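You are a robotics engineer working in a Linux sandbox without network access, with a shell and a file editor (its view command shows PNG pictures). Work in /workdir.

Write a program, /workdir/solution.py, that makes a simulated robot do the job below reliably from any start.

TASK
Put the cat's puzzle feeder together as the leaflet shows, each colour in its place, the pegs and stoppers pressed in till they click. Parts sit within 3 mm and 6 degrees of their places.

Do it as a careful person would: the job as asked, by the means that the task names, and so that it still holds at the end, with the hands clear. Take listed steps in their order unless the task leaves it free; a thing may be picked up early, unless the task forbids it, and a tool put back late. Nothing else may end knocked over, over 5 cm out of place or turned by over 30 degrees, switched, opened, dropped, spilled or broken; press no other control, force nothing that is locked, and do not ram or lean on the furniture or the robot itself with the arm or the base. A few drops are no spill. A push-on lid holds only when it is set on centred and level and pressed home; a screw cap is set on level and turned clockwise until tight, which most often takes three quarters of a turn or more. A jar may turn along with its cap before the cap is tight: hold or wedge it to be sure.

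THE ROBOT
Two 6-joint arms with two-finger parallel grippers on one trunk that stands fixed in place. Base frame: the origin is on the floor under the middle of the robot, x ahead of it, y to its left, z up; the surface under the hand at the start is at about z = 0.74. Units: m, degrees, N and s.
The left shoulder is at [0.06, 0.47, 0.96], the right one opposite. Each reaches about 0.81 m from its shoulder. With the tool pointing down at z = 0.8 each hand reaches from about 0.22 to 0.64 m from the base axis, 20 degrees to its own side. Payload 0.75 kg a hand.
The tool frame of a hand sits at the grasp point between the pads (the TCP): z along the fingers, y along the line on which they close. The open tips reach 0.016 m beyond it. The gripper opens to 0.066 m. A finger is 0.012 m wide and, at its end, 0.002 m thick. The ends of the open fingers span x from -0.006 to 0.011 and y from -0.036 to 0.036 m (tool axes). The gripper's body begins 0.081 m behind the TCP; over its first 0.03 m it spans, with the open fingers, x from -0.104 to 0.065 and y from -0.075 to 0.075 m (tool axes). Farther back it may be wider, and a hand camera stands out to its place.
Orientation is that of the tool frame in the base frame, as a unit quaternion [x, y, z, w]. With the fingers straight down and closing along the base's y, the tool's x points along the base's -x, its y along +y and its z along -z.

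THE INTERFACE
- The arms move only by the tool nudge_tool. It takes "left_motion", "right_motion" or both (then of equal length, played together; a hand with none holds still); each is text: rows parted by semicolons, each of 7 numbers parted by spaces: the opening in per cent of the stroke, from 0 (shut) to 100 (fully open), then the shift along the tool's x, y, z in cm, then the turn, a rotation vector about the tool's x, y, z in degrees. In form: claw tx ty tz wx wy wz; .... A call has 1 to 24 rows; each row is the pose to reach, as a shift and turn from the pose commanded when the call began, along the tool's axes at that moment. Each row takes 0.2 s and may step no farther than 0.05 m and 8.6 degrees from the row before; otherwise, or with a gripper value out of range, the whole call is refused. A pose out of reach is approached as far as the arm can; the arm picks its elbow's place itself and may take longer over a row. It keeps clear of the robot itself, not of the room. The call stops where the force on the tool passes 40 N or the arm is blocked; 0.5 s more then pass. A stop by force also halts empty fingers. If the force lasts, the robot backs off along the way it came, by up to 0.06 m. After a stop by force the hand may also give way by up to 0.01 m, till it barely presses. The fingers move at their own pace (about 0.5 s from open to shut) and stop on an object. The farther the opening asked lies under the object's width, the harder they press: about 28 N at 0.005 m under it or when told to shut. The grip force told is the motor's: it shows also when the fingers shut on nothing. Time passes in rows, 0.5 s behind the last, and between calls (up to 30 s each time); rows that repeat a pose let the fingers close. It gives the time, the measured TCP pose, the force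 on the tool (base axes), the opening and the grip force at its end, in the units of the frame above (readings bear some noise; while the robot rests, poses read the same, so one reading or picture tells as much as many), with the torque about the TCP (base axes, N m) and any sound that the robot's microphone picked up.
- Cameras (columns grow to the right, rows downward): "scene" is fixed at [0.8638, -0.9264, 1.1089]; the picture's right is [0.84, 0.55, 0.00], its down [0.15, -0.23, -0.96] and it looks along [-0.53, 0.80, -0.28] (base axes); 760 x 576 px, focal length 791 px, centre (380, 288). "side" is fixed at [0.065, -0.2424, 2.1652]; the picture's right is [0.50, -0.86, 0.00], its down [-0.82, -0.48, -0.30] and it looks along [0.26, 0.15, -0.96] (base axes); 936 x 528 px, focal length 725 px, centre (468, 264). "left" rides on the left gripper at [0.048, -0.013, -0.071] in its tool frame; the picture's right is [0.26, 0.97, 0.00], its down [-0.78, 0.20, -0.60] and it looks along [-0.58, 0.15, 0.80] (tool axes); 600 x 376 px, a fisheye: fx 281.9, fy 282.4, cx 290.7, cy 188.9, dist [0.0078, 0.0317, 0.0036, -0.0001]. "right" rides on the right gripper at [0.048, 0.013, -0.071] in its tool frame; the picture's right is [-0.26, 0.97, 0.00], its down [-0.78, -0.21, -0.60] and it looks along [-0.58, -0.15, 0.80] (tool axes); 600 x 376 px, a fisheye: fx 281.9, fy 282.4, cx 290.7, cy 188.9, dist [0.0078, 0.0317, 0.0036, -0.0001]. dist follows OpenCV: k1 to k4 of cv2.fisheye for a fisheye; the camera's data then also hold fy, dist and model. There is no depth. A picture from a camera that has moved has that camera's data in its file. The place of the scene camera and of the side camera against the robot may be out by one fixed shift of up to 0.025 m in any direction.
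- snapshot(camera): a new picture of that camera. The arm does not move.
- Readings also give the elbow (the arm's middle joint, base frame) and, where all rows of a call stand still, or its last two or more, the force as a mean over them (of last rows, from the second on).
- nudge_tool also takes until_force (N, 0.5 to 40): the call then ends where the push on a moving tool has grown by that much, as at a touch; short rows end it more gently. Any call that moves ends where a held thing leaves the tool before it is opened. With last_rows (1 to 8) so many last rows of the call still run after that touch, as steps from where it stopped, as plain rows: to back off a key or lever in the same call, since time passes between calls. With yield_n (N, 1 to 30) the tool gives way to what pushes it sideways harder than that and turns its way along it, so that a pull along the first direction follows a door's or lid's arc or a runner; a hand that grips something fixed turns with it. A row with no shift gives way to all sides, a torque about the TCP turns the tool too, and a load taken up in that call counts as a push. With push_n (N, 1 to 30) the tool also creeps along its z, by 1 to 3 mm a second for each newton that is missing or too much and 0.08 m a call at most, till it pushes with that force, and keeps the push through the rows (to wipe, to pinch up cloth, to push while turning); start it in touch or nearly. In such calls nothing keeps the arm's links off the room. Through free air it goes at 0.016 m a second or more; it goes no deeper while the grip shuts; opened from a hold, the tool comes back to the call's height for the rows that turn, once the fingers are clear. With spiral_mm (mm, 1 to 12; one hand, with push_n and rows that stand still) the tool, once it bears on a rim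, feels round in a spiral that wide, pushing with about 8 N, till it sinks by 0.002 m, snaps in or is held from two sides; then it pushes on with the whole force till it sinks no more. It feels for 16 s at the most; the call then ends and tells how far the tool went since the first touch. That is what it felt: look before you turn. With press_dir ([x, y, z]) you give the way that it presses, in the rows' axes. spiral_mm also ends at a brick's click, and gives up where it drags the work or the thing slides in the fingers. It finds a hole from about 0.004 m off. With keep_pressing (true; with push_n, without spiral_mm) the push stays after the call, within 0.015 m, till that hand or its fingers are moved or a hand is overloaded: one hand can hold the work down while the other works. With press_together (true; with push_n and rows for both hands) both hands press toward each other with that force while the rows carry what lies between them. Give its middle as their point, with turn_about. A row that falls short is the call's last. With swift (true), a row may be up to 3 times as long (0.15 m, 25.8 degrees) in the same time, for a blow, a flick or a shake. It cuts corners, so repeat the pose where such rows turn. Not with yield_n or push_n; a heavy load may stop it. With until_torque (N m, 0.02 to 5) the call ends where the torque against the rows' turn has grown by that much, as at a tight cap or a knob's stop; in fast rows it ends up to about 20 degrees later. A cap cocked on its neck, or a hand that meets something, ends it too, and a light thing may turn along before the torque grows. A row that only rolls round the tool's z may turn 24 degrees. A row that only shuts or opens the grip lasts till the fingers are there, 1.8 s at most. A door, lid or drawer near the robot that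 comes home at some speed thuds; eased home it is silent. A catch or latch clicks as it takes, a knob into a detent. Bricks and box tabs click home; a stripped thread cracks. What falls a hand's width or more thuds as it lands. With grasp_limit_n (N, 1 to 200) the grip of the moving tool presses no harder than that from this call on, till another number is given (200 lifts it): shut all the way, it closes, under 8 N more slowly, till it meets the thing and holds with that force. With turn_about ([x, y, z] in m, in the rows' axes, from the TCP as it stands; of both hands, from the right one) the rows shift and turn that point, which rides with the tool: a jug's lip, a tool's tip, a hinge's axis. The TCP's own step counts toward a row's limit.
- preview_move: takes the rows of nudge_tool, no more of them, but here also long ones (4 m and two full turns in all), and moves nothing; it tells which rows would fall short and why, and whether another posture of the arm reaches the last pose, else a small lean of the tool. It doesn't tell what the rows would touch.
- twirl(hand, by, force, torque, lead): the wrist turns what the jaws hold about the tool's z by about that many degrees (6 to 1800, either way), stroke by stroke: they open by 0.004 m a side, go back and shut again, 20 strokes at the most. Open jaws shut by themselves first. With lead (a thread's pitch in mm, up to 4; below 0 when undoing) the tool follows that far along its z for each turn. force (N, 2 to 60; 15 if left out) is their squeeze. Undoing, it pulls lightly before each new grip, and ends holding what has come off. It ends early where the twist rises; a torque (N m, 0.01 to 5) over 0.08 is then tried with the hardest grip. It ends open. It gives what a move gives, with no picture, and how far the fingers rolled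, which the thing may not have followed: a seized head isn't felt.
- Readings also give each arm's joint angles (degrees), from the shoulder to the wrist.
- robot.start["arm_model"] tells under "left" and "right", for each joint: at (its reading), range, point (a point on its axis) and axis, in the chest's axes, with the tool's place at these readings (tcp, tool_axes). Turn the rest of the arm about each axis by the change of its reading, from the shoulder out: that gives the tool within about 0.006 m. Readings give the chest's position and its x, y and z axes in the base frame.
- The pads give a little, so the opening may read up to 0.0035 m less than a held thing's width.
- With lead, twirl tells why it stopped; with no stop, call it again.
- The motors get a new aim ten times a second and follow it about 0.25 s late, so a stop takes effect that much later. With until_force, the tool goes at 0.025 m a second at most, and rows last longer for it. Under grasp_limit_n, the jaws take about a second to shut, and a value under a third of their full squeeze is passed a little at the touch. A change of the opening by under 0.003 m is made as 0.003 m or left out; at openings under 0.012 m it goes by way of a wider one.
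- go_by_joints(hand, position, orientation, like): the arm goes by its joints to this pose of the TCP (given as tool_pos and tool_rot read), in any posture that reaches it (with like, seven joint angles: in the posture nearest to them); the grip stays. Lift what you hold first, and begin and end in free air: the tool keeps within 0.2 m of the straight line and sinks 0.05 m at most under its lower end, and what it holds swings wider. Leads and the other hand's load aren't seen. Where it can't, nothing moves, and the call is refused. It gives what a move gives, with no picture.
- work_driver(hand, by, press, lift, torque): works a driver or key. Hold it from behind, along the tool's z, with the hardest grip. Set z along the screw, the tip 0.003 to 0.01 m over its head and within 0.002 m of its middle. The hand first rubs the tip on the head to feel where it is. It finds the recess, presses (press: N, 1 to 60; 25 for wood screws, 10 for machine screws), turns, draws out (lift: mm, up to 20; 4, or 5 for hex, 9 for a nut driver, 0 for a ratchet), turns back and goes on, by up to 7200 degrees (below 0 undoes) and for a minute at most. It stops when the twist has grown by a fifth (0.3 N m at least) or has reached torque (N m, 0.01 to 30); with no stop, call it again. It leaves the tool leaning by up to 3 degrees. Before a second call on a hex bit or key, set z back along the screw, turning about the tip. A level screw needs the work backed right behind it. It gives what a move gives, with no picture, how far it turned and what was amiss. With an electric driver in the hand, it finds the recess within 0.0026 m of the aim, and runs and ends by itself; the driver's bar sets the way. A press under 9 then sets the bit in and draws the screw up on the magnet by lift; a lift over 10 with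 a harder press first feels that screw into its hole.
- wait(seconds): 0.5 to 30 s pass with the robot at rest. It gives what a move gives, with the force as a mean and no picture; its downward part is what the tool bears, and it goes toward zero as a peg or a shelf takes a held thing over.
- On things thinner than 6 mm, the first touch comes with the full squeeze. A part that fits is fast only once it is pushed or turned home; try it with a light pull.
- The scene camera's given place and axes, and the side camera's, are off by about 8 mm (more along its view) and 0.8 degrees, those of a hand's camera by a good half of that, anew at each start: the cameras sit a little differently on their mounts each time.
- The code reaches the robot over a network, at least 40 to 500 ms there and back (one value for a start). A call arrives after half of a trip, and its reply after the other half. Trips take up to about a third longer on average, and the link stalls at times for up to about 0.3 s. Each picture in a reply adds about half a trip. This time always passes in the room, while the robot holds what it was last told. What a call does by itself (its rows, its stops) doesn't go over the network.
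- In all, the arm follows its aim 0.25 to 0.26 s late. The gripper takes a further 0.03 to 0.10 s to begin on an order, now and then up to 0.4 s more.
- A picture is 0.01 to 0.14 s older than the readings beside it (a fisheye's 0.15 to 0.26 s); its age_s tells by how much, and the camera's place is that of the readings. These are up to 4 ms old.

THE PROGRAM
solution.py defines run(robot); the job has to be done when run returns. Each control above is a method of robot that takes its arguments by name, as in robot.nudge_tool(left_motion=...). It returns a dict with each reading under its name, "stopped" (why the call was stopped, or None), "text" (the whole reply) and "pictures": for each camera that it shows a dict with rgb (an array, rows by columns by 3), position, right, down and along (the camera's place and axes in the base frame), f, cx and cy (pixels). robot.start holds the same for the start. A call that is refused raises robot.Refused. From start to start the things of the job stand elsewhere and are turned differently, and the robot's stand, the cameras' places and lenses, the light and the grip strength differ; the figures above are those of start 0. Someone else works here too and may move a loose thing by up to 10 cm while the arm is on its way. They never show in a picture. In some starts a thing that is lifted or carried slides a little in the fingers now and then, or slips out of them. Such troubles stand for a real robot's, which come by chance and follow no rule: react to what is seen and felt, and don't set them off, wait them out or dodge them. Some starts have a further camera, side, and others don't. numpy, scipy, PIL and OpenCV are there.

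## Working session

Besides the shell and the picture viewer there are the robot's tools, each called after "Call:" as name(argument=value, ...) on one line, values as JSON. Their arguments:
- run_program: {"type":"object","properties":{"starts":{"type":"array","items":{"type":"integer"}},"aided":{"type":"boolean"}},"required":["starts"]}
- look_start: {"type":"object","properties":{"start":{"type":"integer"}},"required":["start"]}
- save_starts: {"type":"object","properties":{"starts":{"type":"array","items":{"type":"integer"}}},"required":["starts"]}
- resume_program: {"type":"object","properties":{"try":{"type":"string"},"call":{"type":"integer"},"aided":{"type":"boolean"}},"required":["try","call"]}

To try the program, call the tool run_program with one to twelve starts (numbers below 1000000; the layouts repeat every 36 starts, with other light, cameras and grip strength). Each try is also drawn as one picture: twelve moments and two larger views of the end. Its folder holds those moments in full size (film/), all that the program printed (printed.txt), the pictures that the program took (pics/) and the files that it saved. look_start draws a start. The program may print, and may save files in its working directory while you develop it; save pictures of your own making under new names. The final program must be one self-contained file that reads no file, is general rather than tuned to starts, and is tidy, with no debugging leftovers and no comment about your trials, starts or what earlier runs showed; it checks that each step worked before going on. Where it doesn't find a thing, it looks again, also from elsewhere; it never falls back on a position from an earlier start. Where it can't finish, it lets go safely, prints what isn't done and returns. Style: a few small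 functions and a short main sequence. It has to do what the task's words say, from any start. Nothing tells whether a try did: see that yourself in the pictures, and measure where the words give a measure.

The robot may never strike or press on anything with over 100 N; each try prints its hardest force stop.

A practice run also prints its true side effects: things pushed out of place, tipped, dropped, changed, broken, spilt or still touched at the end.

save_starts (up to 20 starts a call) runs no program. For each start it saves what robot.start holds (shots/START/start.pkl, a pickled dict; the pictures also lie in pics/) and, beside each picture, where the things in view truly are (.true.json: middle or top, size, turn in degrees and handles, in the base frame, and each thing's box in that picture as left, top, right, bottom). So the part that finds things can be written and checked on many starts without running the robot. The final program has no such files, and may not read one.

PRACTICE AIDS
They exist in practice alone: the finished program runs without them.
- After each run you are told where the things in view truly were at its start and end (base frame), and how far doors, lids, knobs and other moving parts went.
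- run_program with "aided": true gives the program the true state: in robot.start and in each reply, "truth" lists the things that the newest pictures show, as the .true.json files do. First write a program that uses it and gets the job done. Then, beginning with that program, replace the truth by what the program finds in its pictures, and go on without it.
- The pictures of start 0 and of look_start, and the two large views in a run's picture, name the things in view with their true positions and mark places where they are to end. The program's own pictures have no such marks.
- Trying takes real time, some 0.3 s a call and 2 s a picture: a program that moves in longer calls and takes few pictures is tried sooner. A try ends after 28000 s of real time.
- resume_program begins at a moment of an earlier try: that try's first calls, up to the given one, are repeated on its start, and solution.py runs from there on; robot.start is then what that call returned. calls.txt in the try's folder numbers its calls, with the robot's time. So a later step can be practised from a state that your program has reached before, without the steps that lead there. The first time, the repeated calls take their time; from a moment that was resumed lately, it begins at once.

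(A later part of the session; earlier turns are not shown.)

```bash
cd /workdir; cat src/p3_vision.py src/p4_arm.py
```

```text
# ---------------------------------------------------------------- pictures

class View:
    """One picture of a hand camera, with the arm's readings and the camera's pose."""

    def __init__(self, picture, arm, fingers=True):
        self.rgb, self.arm, self.gains, self.maps = picture["rgb"], arm, np.ones(3), {}
        self.focal, self.centre = np.array([picture["f"], picture["fy"]]), np.array([picture["cx"], picture["cy"]])
        self.lens = np.r_[picture["dist"][::-1], 1]
        axes = Rotation.from_matrix(np.c_[picture["right"], picture["down"], picture["along"]]).as_matrix()
        self.q = solve_arm(arm.side, pose(axes, picture["position"]) @ inv(MOUNTS[arm.side]))
        self.pose = arm.tool(self.q) @ arm.mount
        self.tones = (cv2.GaussianBlur(np.sqrt(self.rgb + np.float32(8)), (0, 0), 0.7) * 320).astype(np.int16)
        self.clear = cv2.circle(np.zeros(self.rgb.shape[:2], np.uint8), self.centre.astype(int), 307, 1, -1)
        for side, corners in product((1, -1) if fingers else (), FINGER_FACETS):
            rim = carry(inv(arm.mount), (corners + arm.width / 2 * Y) * [1, side, 1])
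            cv2.fillPoly(self.clear, [self.project(rim).round().astype(np.int32)], 0)
        self.clear = cv2.erode(self.clear, np.ones((7, 7)), borderValue=0)

    def project(self, points):
        """Pixels of points given in the camera's frame."""
        off = np.sqrt(points[..., 0] ** 2 + points[..., 1] ** 2) + 1e-9
        angle = np.minimum(np.arctan2(off, points[..., 2]), 2)
        return points[..., :2] * (angle * np.polyval(self.lens, angle * angle) / off)[..., None] * self.focal + self.centre

    def sees(self, points, blockers=None):
        """Which points (camera's frame) are in the picture and behind neither the fingers nor the blockers."""
        free = self.sample(self.clear, self.project(points)[None])[0] > 0 if len(points) else np.zeros(0, bool)
        if blockers is not None and len(blockers):
            free[free] = ~hidden(np.zeros(3), points[free], blockers, 0.0007)
        return free

    def outline(self, shape, T, gap, blockers=None):
        """The part of the shape's outline that shows when the shape stands at T in the camera's frame."""
        outline = shape.outline(inv(T)[:3, 3], gap)
        seen = self.sees(carry(T, outline[0]), blockers)
        return [a[seen] for a in outline]

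    @staticmethod
    def sample(image, pixels):
        pixels = pixels.astype(np.float32)
        return cv2.remap(image, pixels[..., 0], pixels[..., 1], cv2.INTER_LINEAR).astype(np.float32)

    def edge_map(self, blur):
        """Blurred edge strength as a vector at twice the edge's angle, so that crossing edges count against."""
        if blur not in self.maps:
            du, dv = (cv2.Sobel(self.tones, cv2.CV_32F, *order) / 64 for order in ((1, 0), (0, 1)))
            uu, uv, vv = (cv2.transform(a, np.ones((1, 3))) for a in (du * du, du * dv, dv * dv))
            strength = np.dstack([vv - uu, -2 * uv]) / (np.sqrt(uu + vv)[..., None] + 15) ** 2
            self.maps[blur] = (cv2.GaussianBlur(strength * self.clear[..., None], (0, 0), blur) * (1 + blur) * 500).astype(np.int16)
        return self.maps[blur]

    def match(self, outline, poses, blur):
        """How well the outline lies on edges at each pose (camera's frame), summed over its points."""
        points, along, _ = outline
        if not len(points):
            return np.zeros(len(poses))
        if len(poses) > 2000:
            return np.concatenate([self.match(outline, some, blur) for some in np.array_split(poses, len(poses) // 1000)])
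        pixels = self.project(carry(poses, points))
        u, v = np.moveaxis(self.project(carry(poses, points + 1e-4 * along)) - pixels, -1, 0)
        edge = self.sample(self.edge_map(blur), pixels)
        return ((edge[..., 0] * (u * u - v * v) + edge[..., 1] * 2 * u * v) / (u * u + v * v + 1e-12)).sum(1) / 1000

    def nearest_edges(self, pixels, across, reach):
        """The offset to the best edge across each pixel, and a weight for it."""
        steps = np.arange(-reach - 1, reach + 1.01, 0.5)
        line = pixels[:, None] + steps[:, None] * across[:, None]
        tones = sum(self.sample(self.tones, line + k * across[:, None, ::-1] * [1, -1]) for k in (-1.2, 0, 1.2)) / 48
        slope = norm(tones[:, 2:] - tones[:, :-2])
        before, here, after = slope[:, :-2], slope[:, 1:-1], slope[:, 2:]
        weight = ((here >= after) & (here > before)) * (here / (here + 12)) ** 2
        best = np.arange(len(pixels)), np.argmax(weight * np.exp(-(steps[2:-2] / reach) ** 2), 1)
        fine = 0.25 * (after - before)[best] / np.maximum((2 * here - before - after)[best], 1e-6)
        return steps[2:-2][best[1]] + np.clip(fine, -0.5, 0.5), weight[best]


@dataclass
class Fit:
    x: np.ndarray
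    spread: np.ndarray
    hits: np.ndarray
    counts: np.ndarray

    @property
    def share(self):
        return self.hits.sum() / (self.counts.sum() + 5)


def fit(frames, targets, spread, reaches=(5, 3, 2, 2), gap=0.012):
    """Finds the offsets x that lay outlines on picture edges, given their prior covariance.

    targets lists (view, shape, blockers); frames maps rows of x to each target's pose in its camera's frame.
    """
    x, prior = np.zeros(len(spread)), np.linalg.inv(spread)
    for reach in reaches:
        poses = frames(x + 1e-6 * np.eye(len(x) + 1, len(x), -1))
        rows = [np.zeros((0, len(x) + 3))]
        for i, (view, shape, blockers) in enumerate(targets):
            points, along, _ = view.outline(shape, poses[0, i], gap, blockers)
            if len(points):
                pixels = view.project(carry(poses[:, i], points))
                across = unit(view.project(carry(poses[0, i], points + 1e-4 * along)) - pixels[0])[:, ::-1] * [1, -1]
                slopes = ((pixels[1:] - pixels[0]) * across).sum(-1).T / 1e-6
                rows.append(np.c_[(slopes, *view.nearest_edges(pixels[0], across, reach), np.full(len(points), i))])
        rows, step = np.vstack(rows), 0 * x
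        slopes, (offset, weight, which) = rows[:, :-3], rows[:, -3:].T
        for _ in range(4):
            weighted = slopes.T * 2 * weight / (1 + ((offset - slopes @ step) * 4 / reach) ** 2)
            information = weighted @ slopes + prior
            step = np.linalg.solve(information, weighted @ offset - prior @ x)
        x = x + step
    hit = (abs(offset - slopes @ step) < 1) & (weight > 0.12)
    return Fit(x, np.linalg.inv(information), *(np.bincount(which.astype(int), w, len(targets)) for w in (hit, None)))


def climb(score, starts, sigma, blurs, tries=600):
    """Improves poses by random twists in their own frames, on less and less blurred edges."""
    for blur in blurs:
        poses = starts[RNG.integers(len(starts), size=tries)] @ twist(RNG.normal(size=(tries, 6)) * sigma * blur / blurs[0])
        poses[:len(starts)] = starts
        starts = poses[np.argsort(-score(poses, blur))[:6]]
    return starts[0]


def fit_pose(shape, T, views, sigma, blockers=lambda view: None, **options):
    """Refines the pose of a shape in several views; sigma is the prior spread of a twist in its own frame."""
    cameras = np.array([inv(view.pose) for view in views])
    found = fit(lambda x: cameras @ (T @ twist(x))[:, None], [(view, shape, blockers(view)) for view in views],
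                np.diag(np.square(sigma)), **options)
    return T @ twist(found.x), found


def sweep(shape, poses, views, sigma, blurs, keep=5):
    """Tries a shape that shows from above at many poses, and refines the best few that differ."""
    def score(poses, blur, gap=0.025):
        cameras = [inv(view.pose) for view in views]
        return sum(view.match(shape.outline(inv(camera @ poses[len(poses) // 2])[:3, 3], gap), camera @ poses, blur)
                   for view, camera in zip(views, cameras))

    poses, found = poses[np.argsort(-score(poses, blurs[0], 0.06))[:2000]], []
    while len(found) < keep and len(poses):
        near = norm(carry(poses, shape.corners) - carry(poses[0], shape.corners)).max(1) < 0.04
        found.append(fit_pose(shape, climb(score, poses[near][:6], sigma, blurs), views, 2 * sigma, reaches=(6, 4, 3, 2)))
        poses = poses[~near]
    return max(found, key=lambda one: one[1].hits.sum() * one[1].share)


def find_mount(pictures, arm):
    """Where the camera sits on the hand, from the open fingers in its pictures."""
    views, sigma = [View(picture, arm, False) for picture in pictures], np.array([4, 4, 5, 5, 5, 5]) * 1e-3
    for view in views:
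        view.pose = np.eye(4)
    T = climb(lambda poses, blur: sum(view.match(OpenFingers.outline(), poses, blur) for view in views),
              inv(MOUNTS[arm.side])[None], sigma, (4, 2.5, 1.5, 1), 1500)
    T, found = fit_pose(OpenFingers, T, views, sigma * [1, 1, 1, 0.7, 0.7, 0.7], reaches=(6, 4, 3, 2))
    return inv(T), found.share


# ---------------------------------------------------------------- calibration and motion

class Rig:
    """A Kalman filter over each arm's joint and shoulder offsets against the mat, and the base's x, y and yaw on it."""
    ARM, BOARD = {1: slice(0, 9), -1: slice(9, 18)}, slice(18, 21)

    def __init__(self):
        self.robot = inv(flat_pose(0.45, 0, -np.pi / 2, MAT_HEIGHT))
        self.state = np.zeros(21)
        self.spread = np.diag(np.square([0.08, 0.02, 0.02, 0.08, 0.08, 0.08, 0.03, 0.03, 0.008] * 2 + [0.004, 0.004, 0.02]))

    @property
    def base(self):
        return flat_pose(*self.state[self.BOARD])

    def tool(self, side, q, x=0):
        """The tool's true pose at these joint readings."""
        offsets = (self.state + x)[..., self.ARM[side]]
        return self.robot @ shift(offsets[..., 6:]) @ links(side, q + offsets[..., :6])[1]

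    def joints(self, side, tool):
        """The joint readings at which the tool truly stands at this pose."""
        offsets = self.state[self.ARM[side]]
        return solve_arm(side, shift(-offsets[6:]) @ inv(self.robot) @ tool) - offsets[:6]

    def frames(self, view, x):
        camera = inv(self.tool(view.arm.side, view.q, x) @ view.arm.mount)
        return np.stack([camera, camera @ flat_pose(*(self.state + x)[:, self.BOARD].T)], 1)

    def loosen(self, which, sigma):
        self.spread[which, which] += np.diag(np.square(sigma))

    def adopt(self, view):
        """Takes in the pose that was found for this view."""
        x, noise = np.zeros(21), np.diag(np.repeat([0.003, 0.01], 3) ** 2)
        for _ in range(5):
            miss = untwist(self.frames(view, x + 1e-6 * np.eye(22, 21, -1))[:, 0] @ view.pose)
            slopes = (miss[1:] - miss[0]).T / 1e-6
            gain = self.spread @ slopes.T @ np.linalg.inv(slopes @ self.spread @ slopes.T + noise)
            x = gain @ (slopes @ x - miss[0])
        self.state, self.spread = self.state + x, self.spread - gain @ slopes @ self.spread

    def register(self, view, blockers, reaches=(5, 3, 2, 2)):
        """Fits the mat and the base in the view and sets its pose. Returns which of them are not where expected."""
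        self.loosen(self.ARM[view.arm.side], [5e-4] * 3 + [1e-3] * 3 + [1e-4] * 3)
        view.pose = self.tool(view.arm.side, view.q) @ view.arm.mount
        targets = [(view, MAT, np.vstack([blockers, BASE.bounds(self.base)]) @ view.pose), (view, BASE, blockers @ view.pose)]
        view.fit = found = fit(lambda x: self.frames(view, x), targets, self.spread, reaches, 0.016)
        lost = [shape for shape, hits, count in zip((MAT, BASE), found.hits, found.counts) if hits < 0.45 * count - 12]
        if not lost:
            self.state, self.spread = self.state + found.x, (found.spread + found.spread.T) / 2
            view.pose = self.tool(view.arm.side, view.q) @ view.arm.mount
        return lost


class Arm:
    """One arm. Its joints stick and sag, so each order leads its aim by the lag that is to be expected."""
    STIFFNESS = np.array([43, 265, 227, 10, 37, 10.4])

    def __init__(self, robot, rig, side):
        self.robot, self.rig, self.side, self.name = robot, rig, side, "left" if side > 0 else "right"
        self.mount, self.opening, self.held, self.q = MOUNTS[side], STROKE, None, np.zeros(6)
        self.read(robot.start)
        self.order, self.moved = self.q, np.zeros(6)

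    def read(self, reply):
        turn = Rotation.from_quat(reply[self.name + "_tool_rot"]).as_matrix()
        q = solve_arm(self.side, pose(turn, reply[self.name + "_tool_pos"]))
        self.q, self.moved, self.width, self.reply = q, q - self.q, reply[self.name + "_grip_width"], reply

    def tool(self, q=None):
        return self.rig.tool(self.side, self.q if q is None else q)

    def joints(self, tool):
        return self.rig.joints(self.side, tool)

    def slopes(self, T=np.eye(4)):
        """How the joints shift and turn a frame T that rides on the tool, in the mat's axes."""
        poses = self.tool(self.q + 1e-6 * np.eye(7, 6, -1)) @ T
        return np.c_[poses[1:, :3, 3] - poses[0, :3, 3], untwist(poses[1:] @ inv(poses[0]))[:, 3:]].T / 1e-6

    def send(self, orders, opening=None, **options):
        """Plays joint orders as rows, adding rows where a step is too long."""
        self.opening = self.opening if opening is None else opening
        path = [self.order]
        for order in orders:
            poses = links(self.side, np.linspace(path[-1], order, 9))[1]
            steps = untwist(inv(poses[:-1]) @ poses[1:]) * 8
            rows = 1 + int(max(norm(steps[:, :3]).max() / 0.042, norm(steps[:, 3:]).max() / (7.6 * DEG)))
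            path += list(np.linspace(path[-1], order, rows + 1)[1:])
        for part in np.array_split(np.array(path[1:]), 1 + (len(path) - 2) // 20):
            rows = untwist(inv(links(self.side, self.order)[1]) @ links(self.side, part)[1]) * np.repeat([100, 1 / DEG], 3)
            text = ";".join(" ".join(f"{v:.4f}" for v in (min(100, 100 * self.opening / STROKE), *row)) for row in rows)
            self.order = part[-1]
            self.read(self.robot.nudge_tool(**{self.name + "_motion": text}, **options))

    def lead(self, start, end, lag):
        """The lag of each joint after it has gone from start to end."""
        reach = 0.306 * np.sin(end[1] + 0.2) + 0.3 * np.sin(end[1] + end[2])
        rising, falling = np.radians([[-0.2, reach, -0.15, -0.3, -0.2, -0.5], [0.28, 4 * reach, 0.9, 0.3, 0.4, 0.5]])
        return np.where(abs(end - start) < 0.06 * DEG, lag, np.where(end > start, rising, falling))

    def follow(self, path, opening=None, rest=1):
        """Moves through joint readings."""
        orders, lag = [], self.q - self.order
        for start, end in zip([self.q, *path], path):
            lag = self.lead(start, end, lag)
            orders.append(end - lag)
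        self.send(orders + orders[-1:] * rest, opening)

    def step(self, goal, rows=1):
        """A short exact move: a joint that keeps its direction keeps the lag just measured."""
        lag, way = self.q - self.order, np.sign(goal - self.q)
        turned = way * np.minimum(way * lag, way * self.lead(self.q, goal, lag))
        lag = np.where((way * self.moved > 0.08 * DEG) | (way == 0), lag, turned)
        self.send([*(np.linspace(self.q, goal, rows + 1)[1:] - lag), goal - lag])
```

```bash
cd /workdir; cat src/p5_plan.py src/p6_cell.py
```

```text
# ---------------------------------------------------------------- parts and grasps

@dataclass(eq=False)
class Kind:
    name: str
    shape: Shape
    count: int
    entry: float
    turns: np.ndarray
    grasps: list
    ups: list = field(default_factory=list)
    clicks: bool = False


@dataclass(eq=False)
class Part:
    kind: Kind
    pose: np.ndarray
    goal: object = None
    score: float = 0.0


@dataclass(eq=False)
class Grasp:
    pose: np.ndarray
    width: float
    cost: float


def pinches(points, heading, width, leans, depth, cost=0.0):
    """Grasps that close across the points along a heading in the part's frame, the tips depth past them."""
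    return [Grasp(shift(point) @ aim((0, 0, 0), heading - 90, lean) @ shift(depth * Z - TIP), width, cost)
            for point in points for lean in leans]


ROUND, HALF = spin(2, np.arange(0, 360, 15) * DEG), spin(2, np.array([0, np.pi]))
LEANS = np.arange(-90, 91, 10)
PEG_LEANS = [0, 10, 20, 30, 40, 45, 50, 55, 60, 70, 80, 90, -10, -20, -30, -40, -45, -50, -55, -60, -70, -80, -90]
POSTS = Kind("post", POST, 2, 0.014, HALF,
             pinches([(0, 0, 0.062)], 90, 0.022, LEANS, 0.008) + pinches([(0, 0, 0.05)], 0, 0.014, LEANS, 0.005))
FENCES = Kind("fence", FENCE, 3, 0.012, HALF, pinches([(0, 0, 0.025)], 0, 0.006, LEANS, 0.004))


def gripper(opening):
    """Spheres (x, y, z, radius) that cover the hand, with more room the farther they lie from the tips."""
    tip = np.array([(x, y, 0.0155, 0) for y in (0, 0.0023) for x in (-0.0013, 0.0036, 0.0084)])
    root = np.array([(x, y, -0.05, 0.002) for x, y in ((-0.025, 0.0085), (0, 0.0085), (0.0215, 0.0085),
                                                       (-0.025, 0.0185), (0, 0.027), (0.0215, 0.031))])
    finger = np.vstack([*(tip + t * (root - tip) for t in np.linspace(0, 1, 12) ** 1.4),
                        grid([-0.015, 0.018], [0.018], [-0.056, -0.074], [0.015])]) + [0, opening / 2, 0, 0]
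    return np.vstack([finger, finger * [1, -1, 1, 1], grid([-0.012, 0.012], np.linspace(-0.06, 0.06, 7), [-0.097], [0.02]),
                      grid([-0.089, -0.066, -0.04], [-0.012, 0.012], [-0.1, -0.122], [0.021]),
                      grid([0.048], [-0.014, 0.014], [-0.083, -0.1], [0.022]), grid([0], [0], [-0.145, -0.2], [0.045])])


def gaps(tools, spheres, hulls):
    """The gap between the spheres, carried by each tool pose, and each convex body: (poses, bodies)."""
    points, radius = carry(tools, spheres[:, :3]).astype(np.float32), spheres[:, 3].astype(np.float32)
    out = np.ones((len(tools), len(hulls)))
    for i in np.flatnonzero((outside(hulls, tools[:, :3, 3] - 0.08 * tools[:, :3, 2]) < 0.2).any(1)):
        out[:, i] = (outside(hulls[i].astype(np.float32), points.reshape(-1, 3)).reshape(len(tools), -1) - radius).min(1)
    return out


def crowding(gap, scale=0.003):
    return np.where(gap.min(-1) > 0, np.exp(-np.maximum(gap, 0) / scale).sum(-1), np.inf)


def strain(q):
    """What joint angles cost: nothing in the middle of their ranges, too much beyond them."""
    room = np.minimum(q - LIMITS[0], LIMITS[1] - q)
    return np.where(room.min(-1) > 0, np.exp(-np.maximum(room, 0) / np.radians([5, 5, 15, 20, 10, 8])).sum(-1), np.inf)


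BACK, LIFT, SLACKS = 0.05, 0.045, (0.016, 0.008)


def stances(arm, kind, T, grasps, hulls):
    """For each grasp of a part at T, the best of its like ways: the cost, the tool's pose and the opening."""
    tools = T @ kind.turns @ np.array([grasp.pose for grasp in grasps])[:, None]
    cost = ((np.arccos(np.clip(-tools[..., 2, 2], -1, 1)) / (70 * DEG)) ** 2 + 4 * tools[..., 2, 1] ** 2
            + np.where((tools[..., 2, 2] < -0.1) & (abs(tools[..., 2, 1]) < 0.65), 0, np.inf))
    ok = np.isfinite(cost)
    q = arm.joints(np.array([tools[ok], tools[ok] @ shift(-BACK * Z), shift(LIFT * Z) @ tools[ok]]))
    cost[ok] += strain(q).max(0) + np.where(abs(q - q[0]).max((0, 2)) < 40 * DEG, 0, np.inf)
    widths = np.array([grasp.width for grasp in grasps])
    crowd, opening = np.full(cost.shape, np.inf), np.zeros(cost.shape)
    for width, (extra, slack) in product(set(widths), enumerate(SLACKS)):
        ok = np.isfinite(cost) & (widths == width)[:, None] & (crowd > 0.5 * extra)
        if ok.any():
            spheres = gripper(min(width + slack, STROKE))
            value = 2 * crowding(gaps(tools[ok], spheres, hulls)) + 0.5 * extra
            opening[ok], crowd[ok] = np.where(value < crowd[ok], width + slack, opening[ok]), np.minimum(value, crowd[ok])
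    best = np.arange(len(grasps)), np.argmin(cost + crowd, 1)
    return (cost + crowd)[best], tools[best], np.minimum(opening[best], STROKE)


# ---------------------------------------------------------------- the work cell

class Cell:
    """The two arms and all that is known about the table."""
    GROUND = Shape(block(0, 0, 3, 3, -0.2, TABLE))
    BENCH = Shape(block(-0.08, 0, 0.5, 1.6, 0.7, 0.835))

    def __init__(self, robot):
        self.robot, self.rig, self.parts, self.views, self.leaflet = robot, Rig(), [], [], None
        self.arms = [Arm(robot, self.rig, side) for side in (-1, 1)]
        self.oriented = False

    def fixtures(self):
        hulls = [self.GROUND.hulls, MAT.hulls, BASE.bounds(self.rig.base)] if self.oriented else [self.GROUND.hulls]
        return np.vstack(hulls + ([] if self.leaflet is None else [LEAFLET.bounds(self.leaflet)]))

    def things(self, *but):
        return np.vstack([BASE.hulls[:0]] + [part.kind.shape.bounds(part.pose) for part in self.parts if part not in but])

    def obstacles(self, *but):
        return np.vstack([self.fixtures(), self.BENCH.bounds(self.rig.robot), self.things(*but)])

    def snap(self, arm):
        return self.robot.snapshot(camera=arm.name)["pictures"][arm.name]

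    def look(self, arm, reaches=(5, 3, 2, 2)):
        view = View(self.snap(arm), arm)
        view.lost = self.rig.register(view, self.things(), reaches)
        return view

    def route(self, arm, start, end):
        """Joint readings from start to end, arched up and drawn in as far as the scene calls for."""
        spheres, hulls = gripper(arm.opening), self.obstacles(arm.held)
        if arm.held:
            spheres = np.vstack([spheres, np.c_[carry(arm.grip, arm.held.kind.shape.points[::8]), 0 * arm.held.kind.shape.length[::8]]])
        t, best = np.linspace(0, 1, 25)[:, None], (-np.inf, None)
        need = np.minimum(0.035, gaps(arm.tool(np.array([start, end])), spheres, hulls).min(1))
        need = np.minimum(0.03, np.minimum(need[0] + 0.1 * t, need[1] + 0.1 * (1 - t)))[:, 0] - 0.004
        for rise, tuck in ((0, 0), (4, 0), (8, 0), (14, 0), (14, 12), (22, 10), (30, 25), (45, 35)):
            arch = np.minimum(1, 6 * np.minimum(t, 1 - t)) * np.radians([0, -rise - tuck / 2, tuck, 0, 0, 0])
            path = start + np.clip(1.2 * t - 0.1 if rise else t, 0, 1) * (end - start) + arch
            room = (gaps(arm.tool(path), spheres, hulls).min(1) - need).min()
            best = max(best, (room, path[[2, 4, 12, 20, 22, 24]] if rise else path[[12, 24]]), key=lambda one: one[0])
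            if room > 0:
                break
        return list(best[1])

    def park(self, arm):
        self.travel(arm, solve_arm(arm.side, aim((0.3, 0.48 * arm.side, 1.03), 0)))

    def travel(self, arm, end, opening=None):
        arm.follow(self.route(arm, arm.q, end), opening, rest=2)

    def use(self, arm):
        """Gets the other arm out of the way."""
        other = self.arms[self.arms[0] is arm]
        if links(other.side, other.q)[1][1, 3] * other.side < 0.44:
            self.park(other)

    def viewpoint(self, arm, target, distance, heading=90):
        """The joint readings and their cost for a clear view of the target, looking toward about that heading."""
        headings, leans = grid(np.arange(0, 360, 15), np.arange(-15, 50, 10)).T
        tools = spin(2, headings * DEG) @ spin(1, np.pi - leans * DEG)
        tools = shift(target) @ tools @ shift(-arm.mount[:3, 3] - distance * unit(np.array([-0.26, 0.04 * arm.side, 1])))
        q = arm.joints(tools)
        cost = strain(q) + ((leans + 10) / 45) ** 2 + (1 - np.cos((headings - heading) * DEG)) + 0.1 * norm(q - arm.q)
        cost += crowding(gaps(tools, gripper(STROKE), self.obstacles()) - 0.025, 0.02)
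        return cost.min(), q[cost.argmin()]

    def look_at(self, target, distance, heading=90, reaches=(5, 3, 2, 2)):
        cost, q, arm = min(((*self.viewpoint(arm, target, distance, heading), arm) for arm in self.arms), key=lambda one: one[0])
        if np.isfinite(cost):
            self.use(arm)
            self.travel(arm, q, STROKE)
            return self.look(arm, reaches)

    def orient(self):
        """Finds each camera's mount, the base and the mat, and with them each arm's first calibration."""
        for arm in self.arms:
            self.use(arm)
            pictures = [self.robot.start["pictures"][arm.name]]
            for x, y, heading in ((0.33, 0.1, -20), (0.28, 0.05, -10), (0.42, 0.12, -15), (0.36, 0.2, -50), (0.3, 0.14, 0)):
                self.travel(arm, solve_arm(arm.side, aim((x, y * arm.side, 1.01), heading * arm.side, -6)), STROKE)
                pictures.append(self.snap(arm))
                arm.mount = find_mount(pictures, arm)[0]
                if self.place_view(View(pictures[-1], arm)):
                    break
            else:
                raise Trouble("the base was not found")

    def place_view(self, view):
        spots = grid(np.arange(0.26, 0.64, 0.012), np.arange(-0.24, 0.2, 0.012), np.arange(0, 360, 6) * DEG)
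        T, found = sweep(BASE, self.rig.robot @ flat_pose(*spots.T, MAT_HEIGHT), [view],
                         np.array([0.008, 0.008, 0.015, 0.07, 0.07, 0.04]), (7, 5, 3.5, 2.5, 1.5))
        if found.share < 0.7 or found.hits.sum() < 170:
            return False
        base = self.rig.base if self.oriented else flat_pose(*planar(T))
        view.pose = base @ inv(T) @ view.pose
        if not self.oriented:
            spots = grid(*(base[:2, 3:] + np.arange(-0.14, 0.141, 0.008)), np.arange(-12, 13, 2) * DEG)
            T, found = sweep(MAT, flat_pose(*spots.T), [view], np.array([5, 5, 1, 3, 3, 15]) * 1e-3, (5, 3.5, 2.5, 1.5))
            if found.share < 0.6 or found.hits.sum() < 120:
                return False
            back = inv(flat_pose(*planar(T)))
            view.pose, self.rig.robot, self.oriented = back @ view.pose, back @ self.rig.robot, True
            self.rig.state[Rig.BOARD] = planar(back @ base)
        self.rig.adopt(view)
        view.lost = self.rig.register(view, self.things(), (8, 5, 3, 2, 2))
        self.views.append(view)
        return True

    def find_leaflet(self):
        spots = grid(np.arange(-0.35, 0.35, 0.015), np.arange(0.13, 0.36, 0.01), np.arange(-30, 31, 3) * DEG)
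        T, found = sweep(LEAFLET, flat_pose(*spots.T) @ LEAN, self.views, np.array([10, 4, 6, 5, 20, 20]) * 1e-3, (5, 3.5, 2.5, 1.5))
        self.leaflet = T
        return found
```

```bash
cd /workdir; cat dev/probe7.py dev/u3.py dev/spy.py dev/fake.py dev/tools.py dev/mk.sh; cat dev/probe6.py; ls runs/006_start60 runs/006_start60/pics
```

```text
import sys,time; sys.path.insert(0,'/workdir/dev')
from spy import Spy
import pickle
def run(robot):
    robot=Spy(robot); cell=Cell(robot); cell.orient(); t=time.time()
    f=cell.find_leaflet(); out='leaflet %.2f %d %s'%(f.share,f.hits.sum(),np.round(cell.leaflet[:3,3],3))
    for u,v in [(-.13,-.12),(-.38,-.12),(-.38,0),(-.38,.13),(-.13,.13),(-.13,0),(.13,0),(.13,.13),(.38,.13),(.38,0),(.38,-.12),(.13,-.12)]:
        w=cell.look_at(np.array([u,v,0]),.28,90,(10,6,4,3,2))
        if w: cell.views.append(w)
    out+=''.join(' %d/%d%s'%(v.fit.hits.sum(),v.fit.counts.sum(),'!'*len(v.lost)) for v in cell.views)
    print(out); save(cell,'survey.pkl')
    a=cell.arms[0]; E=open('exp.txt','w'); np.set_printoptions(linewidth=200,precision=2,suppress=True)
    for k in range(4):
        T=aim((RNG.uniform(.03,.15),RNG.uniform(-.08,.05),.11),RNG.uniform(100,160),RNG.uniform(10,45)); q=a.joints(T)
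        if not np.isfinite(strain(q)): continue
        cell.travel(a,q,.02)
        def rep(tag): print(tag,(a.tool()-T)[:3,3]*1e3,np.degrees(a.q-a.joints(T)),'lag',np.degrees(a.q-a.order),file=E,flush=True)
        rep('travel')
        for dz in (.04,.015,0,0,0,0,0):
            T=shift(-dz*Z)@T; a.step(a.joints(T),2 if dz else 1); rep('step %g'%dz)
        T=shift(.055*Z)@T; a.step(a.joints(T),2); rep('up')
def save(cell,name):
    pickle.dump(dict(state=cell.rig.state,spread=cell.rig.spread,robot=cell.rig.robot,leaflet=cell.leaflet,mounts=[a.mount for a in cell.arms],poses=[v.pose for v in cell.views]),open(name,'wb'))
from tools import *
class R:
    def __init__(s,st):
        s.L=load(f'../runs/006_start{st}/log.pkl'); s.start=s.L[0][2]; s.k={'left':0,'right':0}
    def nudge_tool(s,**k): return s.start
    def snapshot(s,camera):
        P=[r for m,k,r in s.L if m=='snapshot' and k['camera']==camera]; s.k[camera]+=1; return P[-s.k[camera]]
for st in sys.argv[1:]:
    t=time.time(); r=R(st); cell=Cell(r); cell.orient(); f=cell.find_leaflet(); out=''
    for a in cell.arms:
        while r.k[a.name]<6: cell.views.append(cell.look(a,(10,6,4,3,2)))
    print(st,'%.1fs'%(time.time()-t),'leaflet %.2f %d %s'%(f.share,f.hits.sum(),np.round(cell.leaflet[:3,3],3)),''.join(' %d/%d%s'%(v.fit.hits.sum(),v.fit.counts.sum(),'!'*len(v.lost)) for v in cell.views),flush=True)
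    print('    ',cell.viewpoint(cell.arms[0],np.array([.13,.13,0]),.28))
sheet([draw(v,[(BASE,cell.rig.base),(MAT,np.eye(4),(0,255,255)),(LEAFLET,cell.leaflet,(0,255,0))],1.5) for v in cell.views[:4]],'../pics/a.png',2)
import pickle, time
class Spy:
    def __init__(s, robot, name='log.pkl'):
        s.r=robot; s.start=robot.start; s.Refused=robot.Refused; s.f=open(name,'wb'); s.n=0; s.put(('start',{},robot.start))
    def put(s,e): pickle.dump(e,s.f); s.f.flush()
    def __getattr__(s,name):
        fn=getattr(s.r,name)
        def call(**k):
            try: r=fn(**k)
            except s.Refused as e:
                s.put((name,k,{'refused':str(e)})); raise
            s.n+=1; s.put((name,k,r)); return r
        return call
def load(path):
    out=[]
    with open(path,'rb') as f:
        while True:
            try: out.append(pickle.load(f))
            except EOFError: return out
"Replays a log: returns the logged replies in order."
from spy import load
class Done(Exception): pass
class Replay:
    class Refused(Exception): pass
    def __init__(s,path,strict=True): s.L=load(path); s.start=s.L[0][2]; s.i=0; s.strict=strict
    def __getattr__(s,name):
        def call(**k):
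            s.i+=1
            if s.i>=len(s.L): raise Done()
            n,kk,r=s.L[s.i]
            if n!=name: raise Done(f'call {s.i}: {name} instead of {n}')
            return r
        return call
from core import *
from spy import load
from sheet import sheet
import time, json, glob, sys
np.set_printoptions(linewidth=200,precision=2,suppress=True)
def draw(v,items,scale=1.5,gap=.012):
    im=cv2.resize(v.rgb,None,fx=scale,fy=scale,interpolation=cv2.INTER_CUBIC)
    for shape,T,*col in items:
        C=inv(v.pose)@T
        for u in v.project(carry(C,v.outline(shape,C,gap)[0])):
            cv2.circle(im,tuple(int(x) for x in ((u+.5)*scale-.5)*16),13,col[0] if col else (255,0,255),-1,cv2.LINE_AA,4)
    return im
def truth(st):
    T={}
    for f in glob.glob(f'/workdir/shots/{st%36}/pics/*.true.json'):
        for t in json.load(open(f))['things']: T[(t['name'],tuple(t['centre']))]=t
    return list(T.values())
cd /workdir; cat src/p*.py > dev/core.py
import sys; sys.path.insert(0,'/workdir/dev')
from spy import Spy
def run(robot):
    robot=Spy(robot); cmd={}; N={1:'left',-1:'right'}
    for s in N: r=robot.start; cmd[s]=pose(Rotation.from_quat(r[N[s]+'_tool_rot']).as_matrix(),r[N[s]+'_tool_pos'])
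    def go(s,T):
        a,b=solve_arm(s,cmd[s]),solve_arm(s,T)
        for n in range(1,60):
            P=links(s,np.linspace(a,b,n+1))[1]; d=untwist(inv(P[:-1])@P[1:])
            if norm(d[:,:3]).max()<.045 and norm(d[:,3:]).max()<8*DEG: break
        P=np.concatenate([P[1:],P[-1:],P[-1:]])
        for k in range(0,len(P),16):
            d=untwist(inv(cmd[s])@P[k:k+16])*([100]*3+[1/DEG]*3); cmd[s]=P[k:k+16][-1]
            r=robot.nudge_tool(**{N[s]+'_motion':';'.join('100 '+' '.join('%.4f'%v for v in x) for x in d)})
        if r['stopped']: print(r['stopped'])
    park=lambda s: go(s,aim((.33,.50*s,1.03),0))
    park(-1)
    for s in N:
        for x,y,z,az,lean in [(.31,.36,.96,0,-6),(.44,.40,.96,0,0),(.58,.34,.97,0,0),(.58,.20,.96,-65,15),(.46,.12,.99,0,0),(.33,.08,1.,0,-4)]:
            go(s,aim((x,y*s,z),az*s,lean)); robot.snapshot(camera=N[s])
        park(s)
    print(robot.preview_move(left_motion='100 0 0 1 0 0 0')['text'])
runs/006_start60:
calls.txt
film
film.png
log.pkl
pics
printed.txt
solution.py

runs/006_start60/pics:
000_left.json
000_left.png
000_right.json
000_right.png
000_scene.json
000_scene.png
000_side.json
000_side.png
004_left.json
004_left.png
006_left.json
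006_left.png
009_left.json
009_left.png
011_left.json
011_left.png
014_left.json
014_left.png
016_left.json
016_left.png
020_right.json
020_right.png
022_right.json
022_right.png
025_right.json
025_right.png
027_right.json
027_right.png
030_right.json
030_right.png
032_right.json
032_right.png
```

View /workdir/start0/pics/000_scene.png

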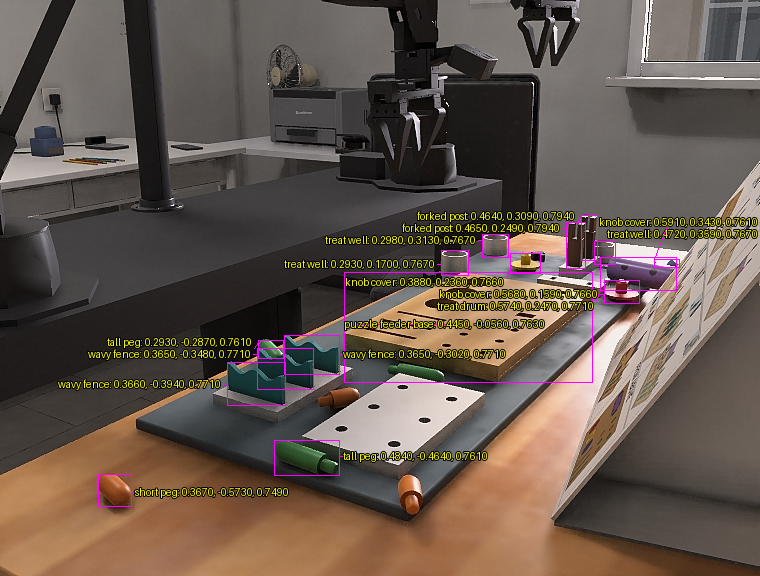

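```bash
cd /workdir; sh dev/mk.sh; cd dev; export OMP_NUM_THREADS=1 OPENBLAS_NUM_THREADS=1; python u3.py 39 71 64 60 2>&1 | grep -v '^  '
```

```text
39 2.9s leaflet 0.97 149 [ 0.01  0.21 -0.01]  511/568 433/481 423/443 255/257 144/153 231/245 314/343 336/376 216/232 116/127 165/208 211/269
71 2.7s leaflet 0.96 133 [-0.08  0.2  -0.  ]  431/458 503/571 313/414 162/239 176/203 182/228 266/291 372/483 218/273! 159/240 149/260 255/329
64 2.8s leaflet 0.88 137 [0.08 0.17 0.  ]  487/545 291/384 317/418 220/237 143/230 159/309 368/452 127/289 51/173!! 20/84! 54/122 12/139!
60 2.8s leaflet 0.97 146 [ 0.02  0.21 -0.01]  543/571 432/439 254/539! 94/226! 57/243! 160/387! 140/430! 295/310 177/197 57/66 111/140 163/175
```

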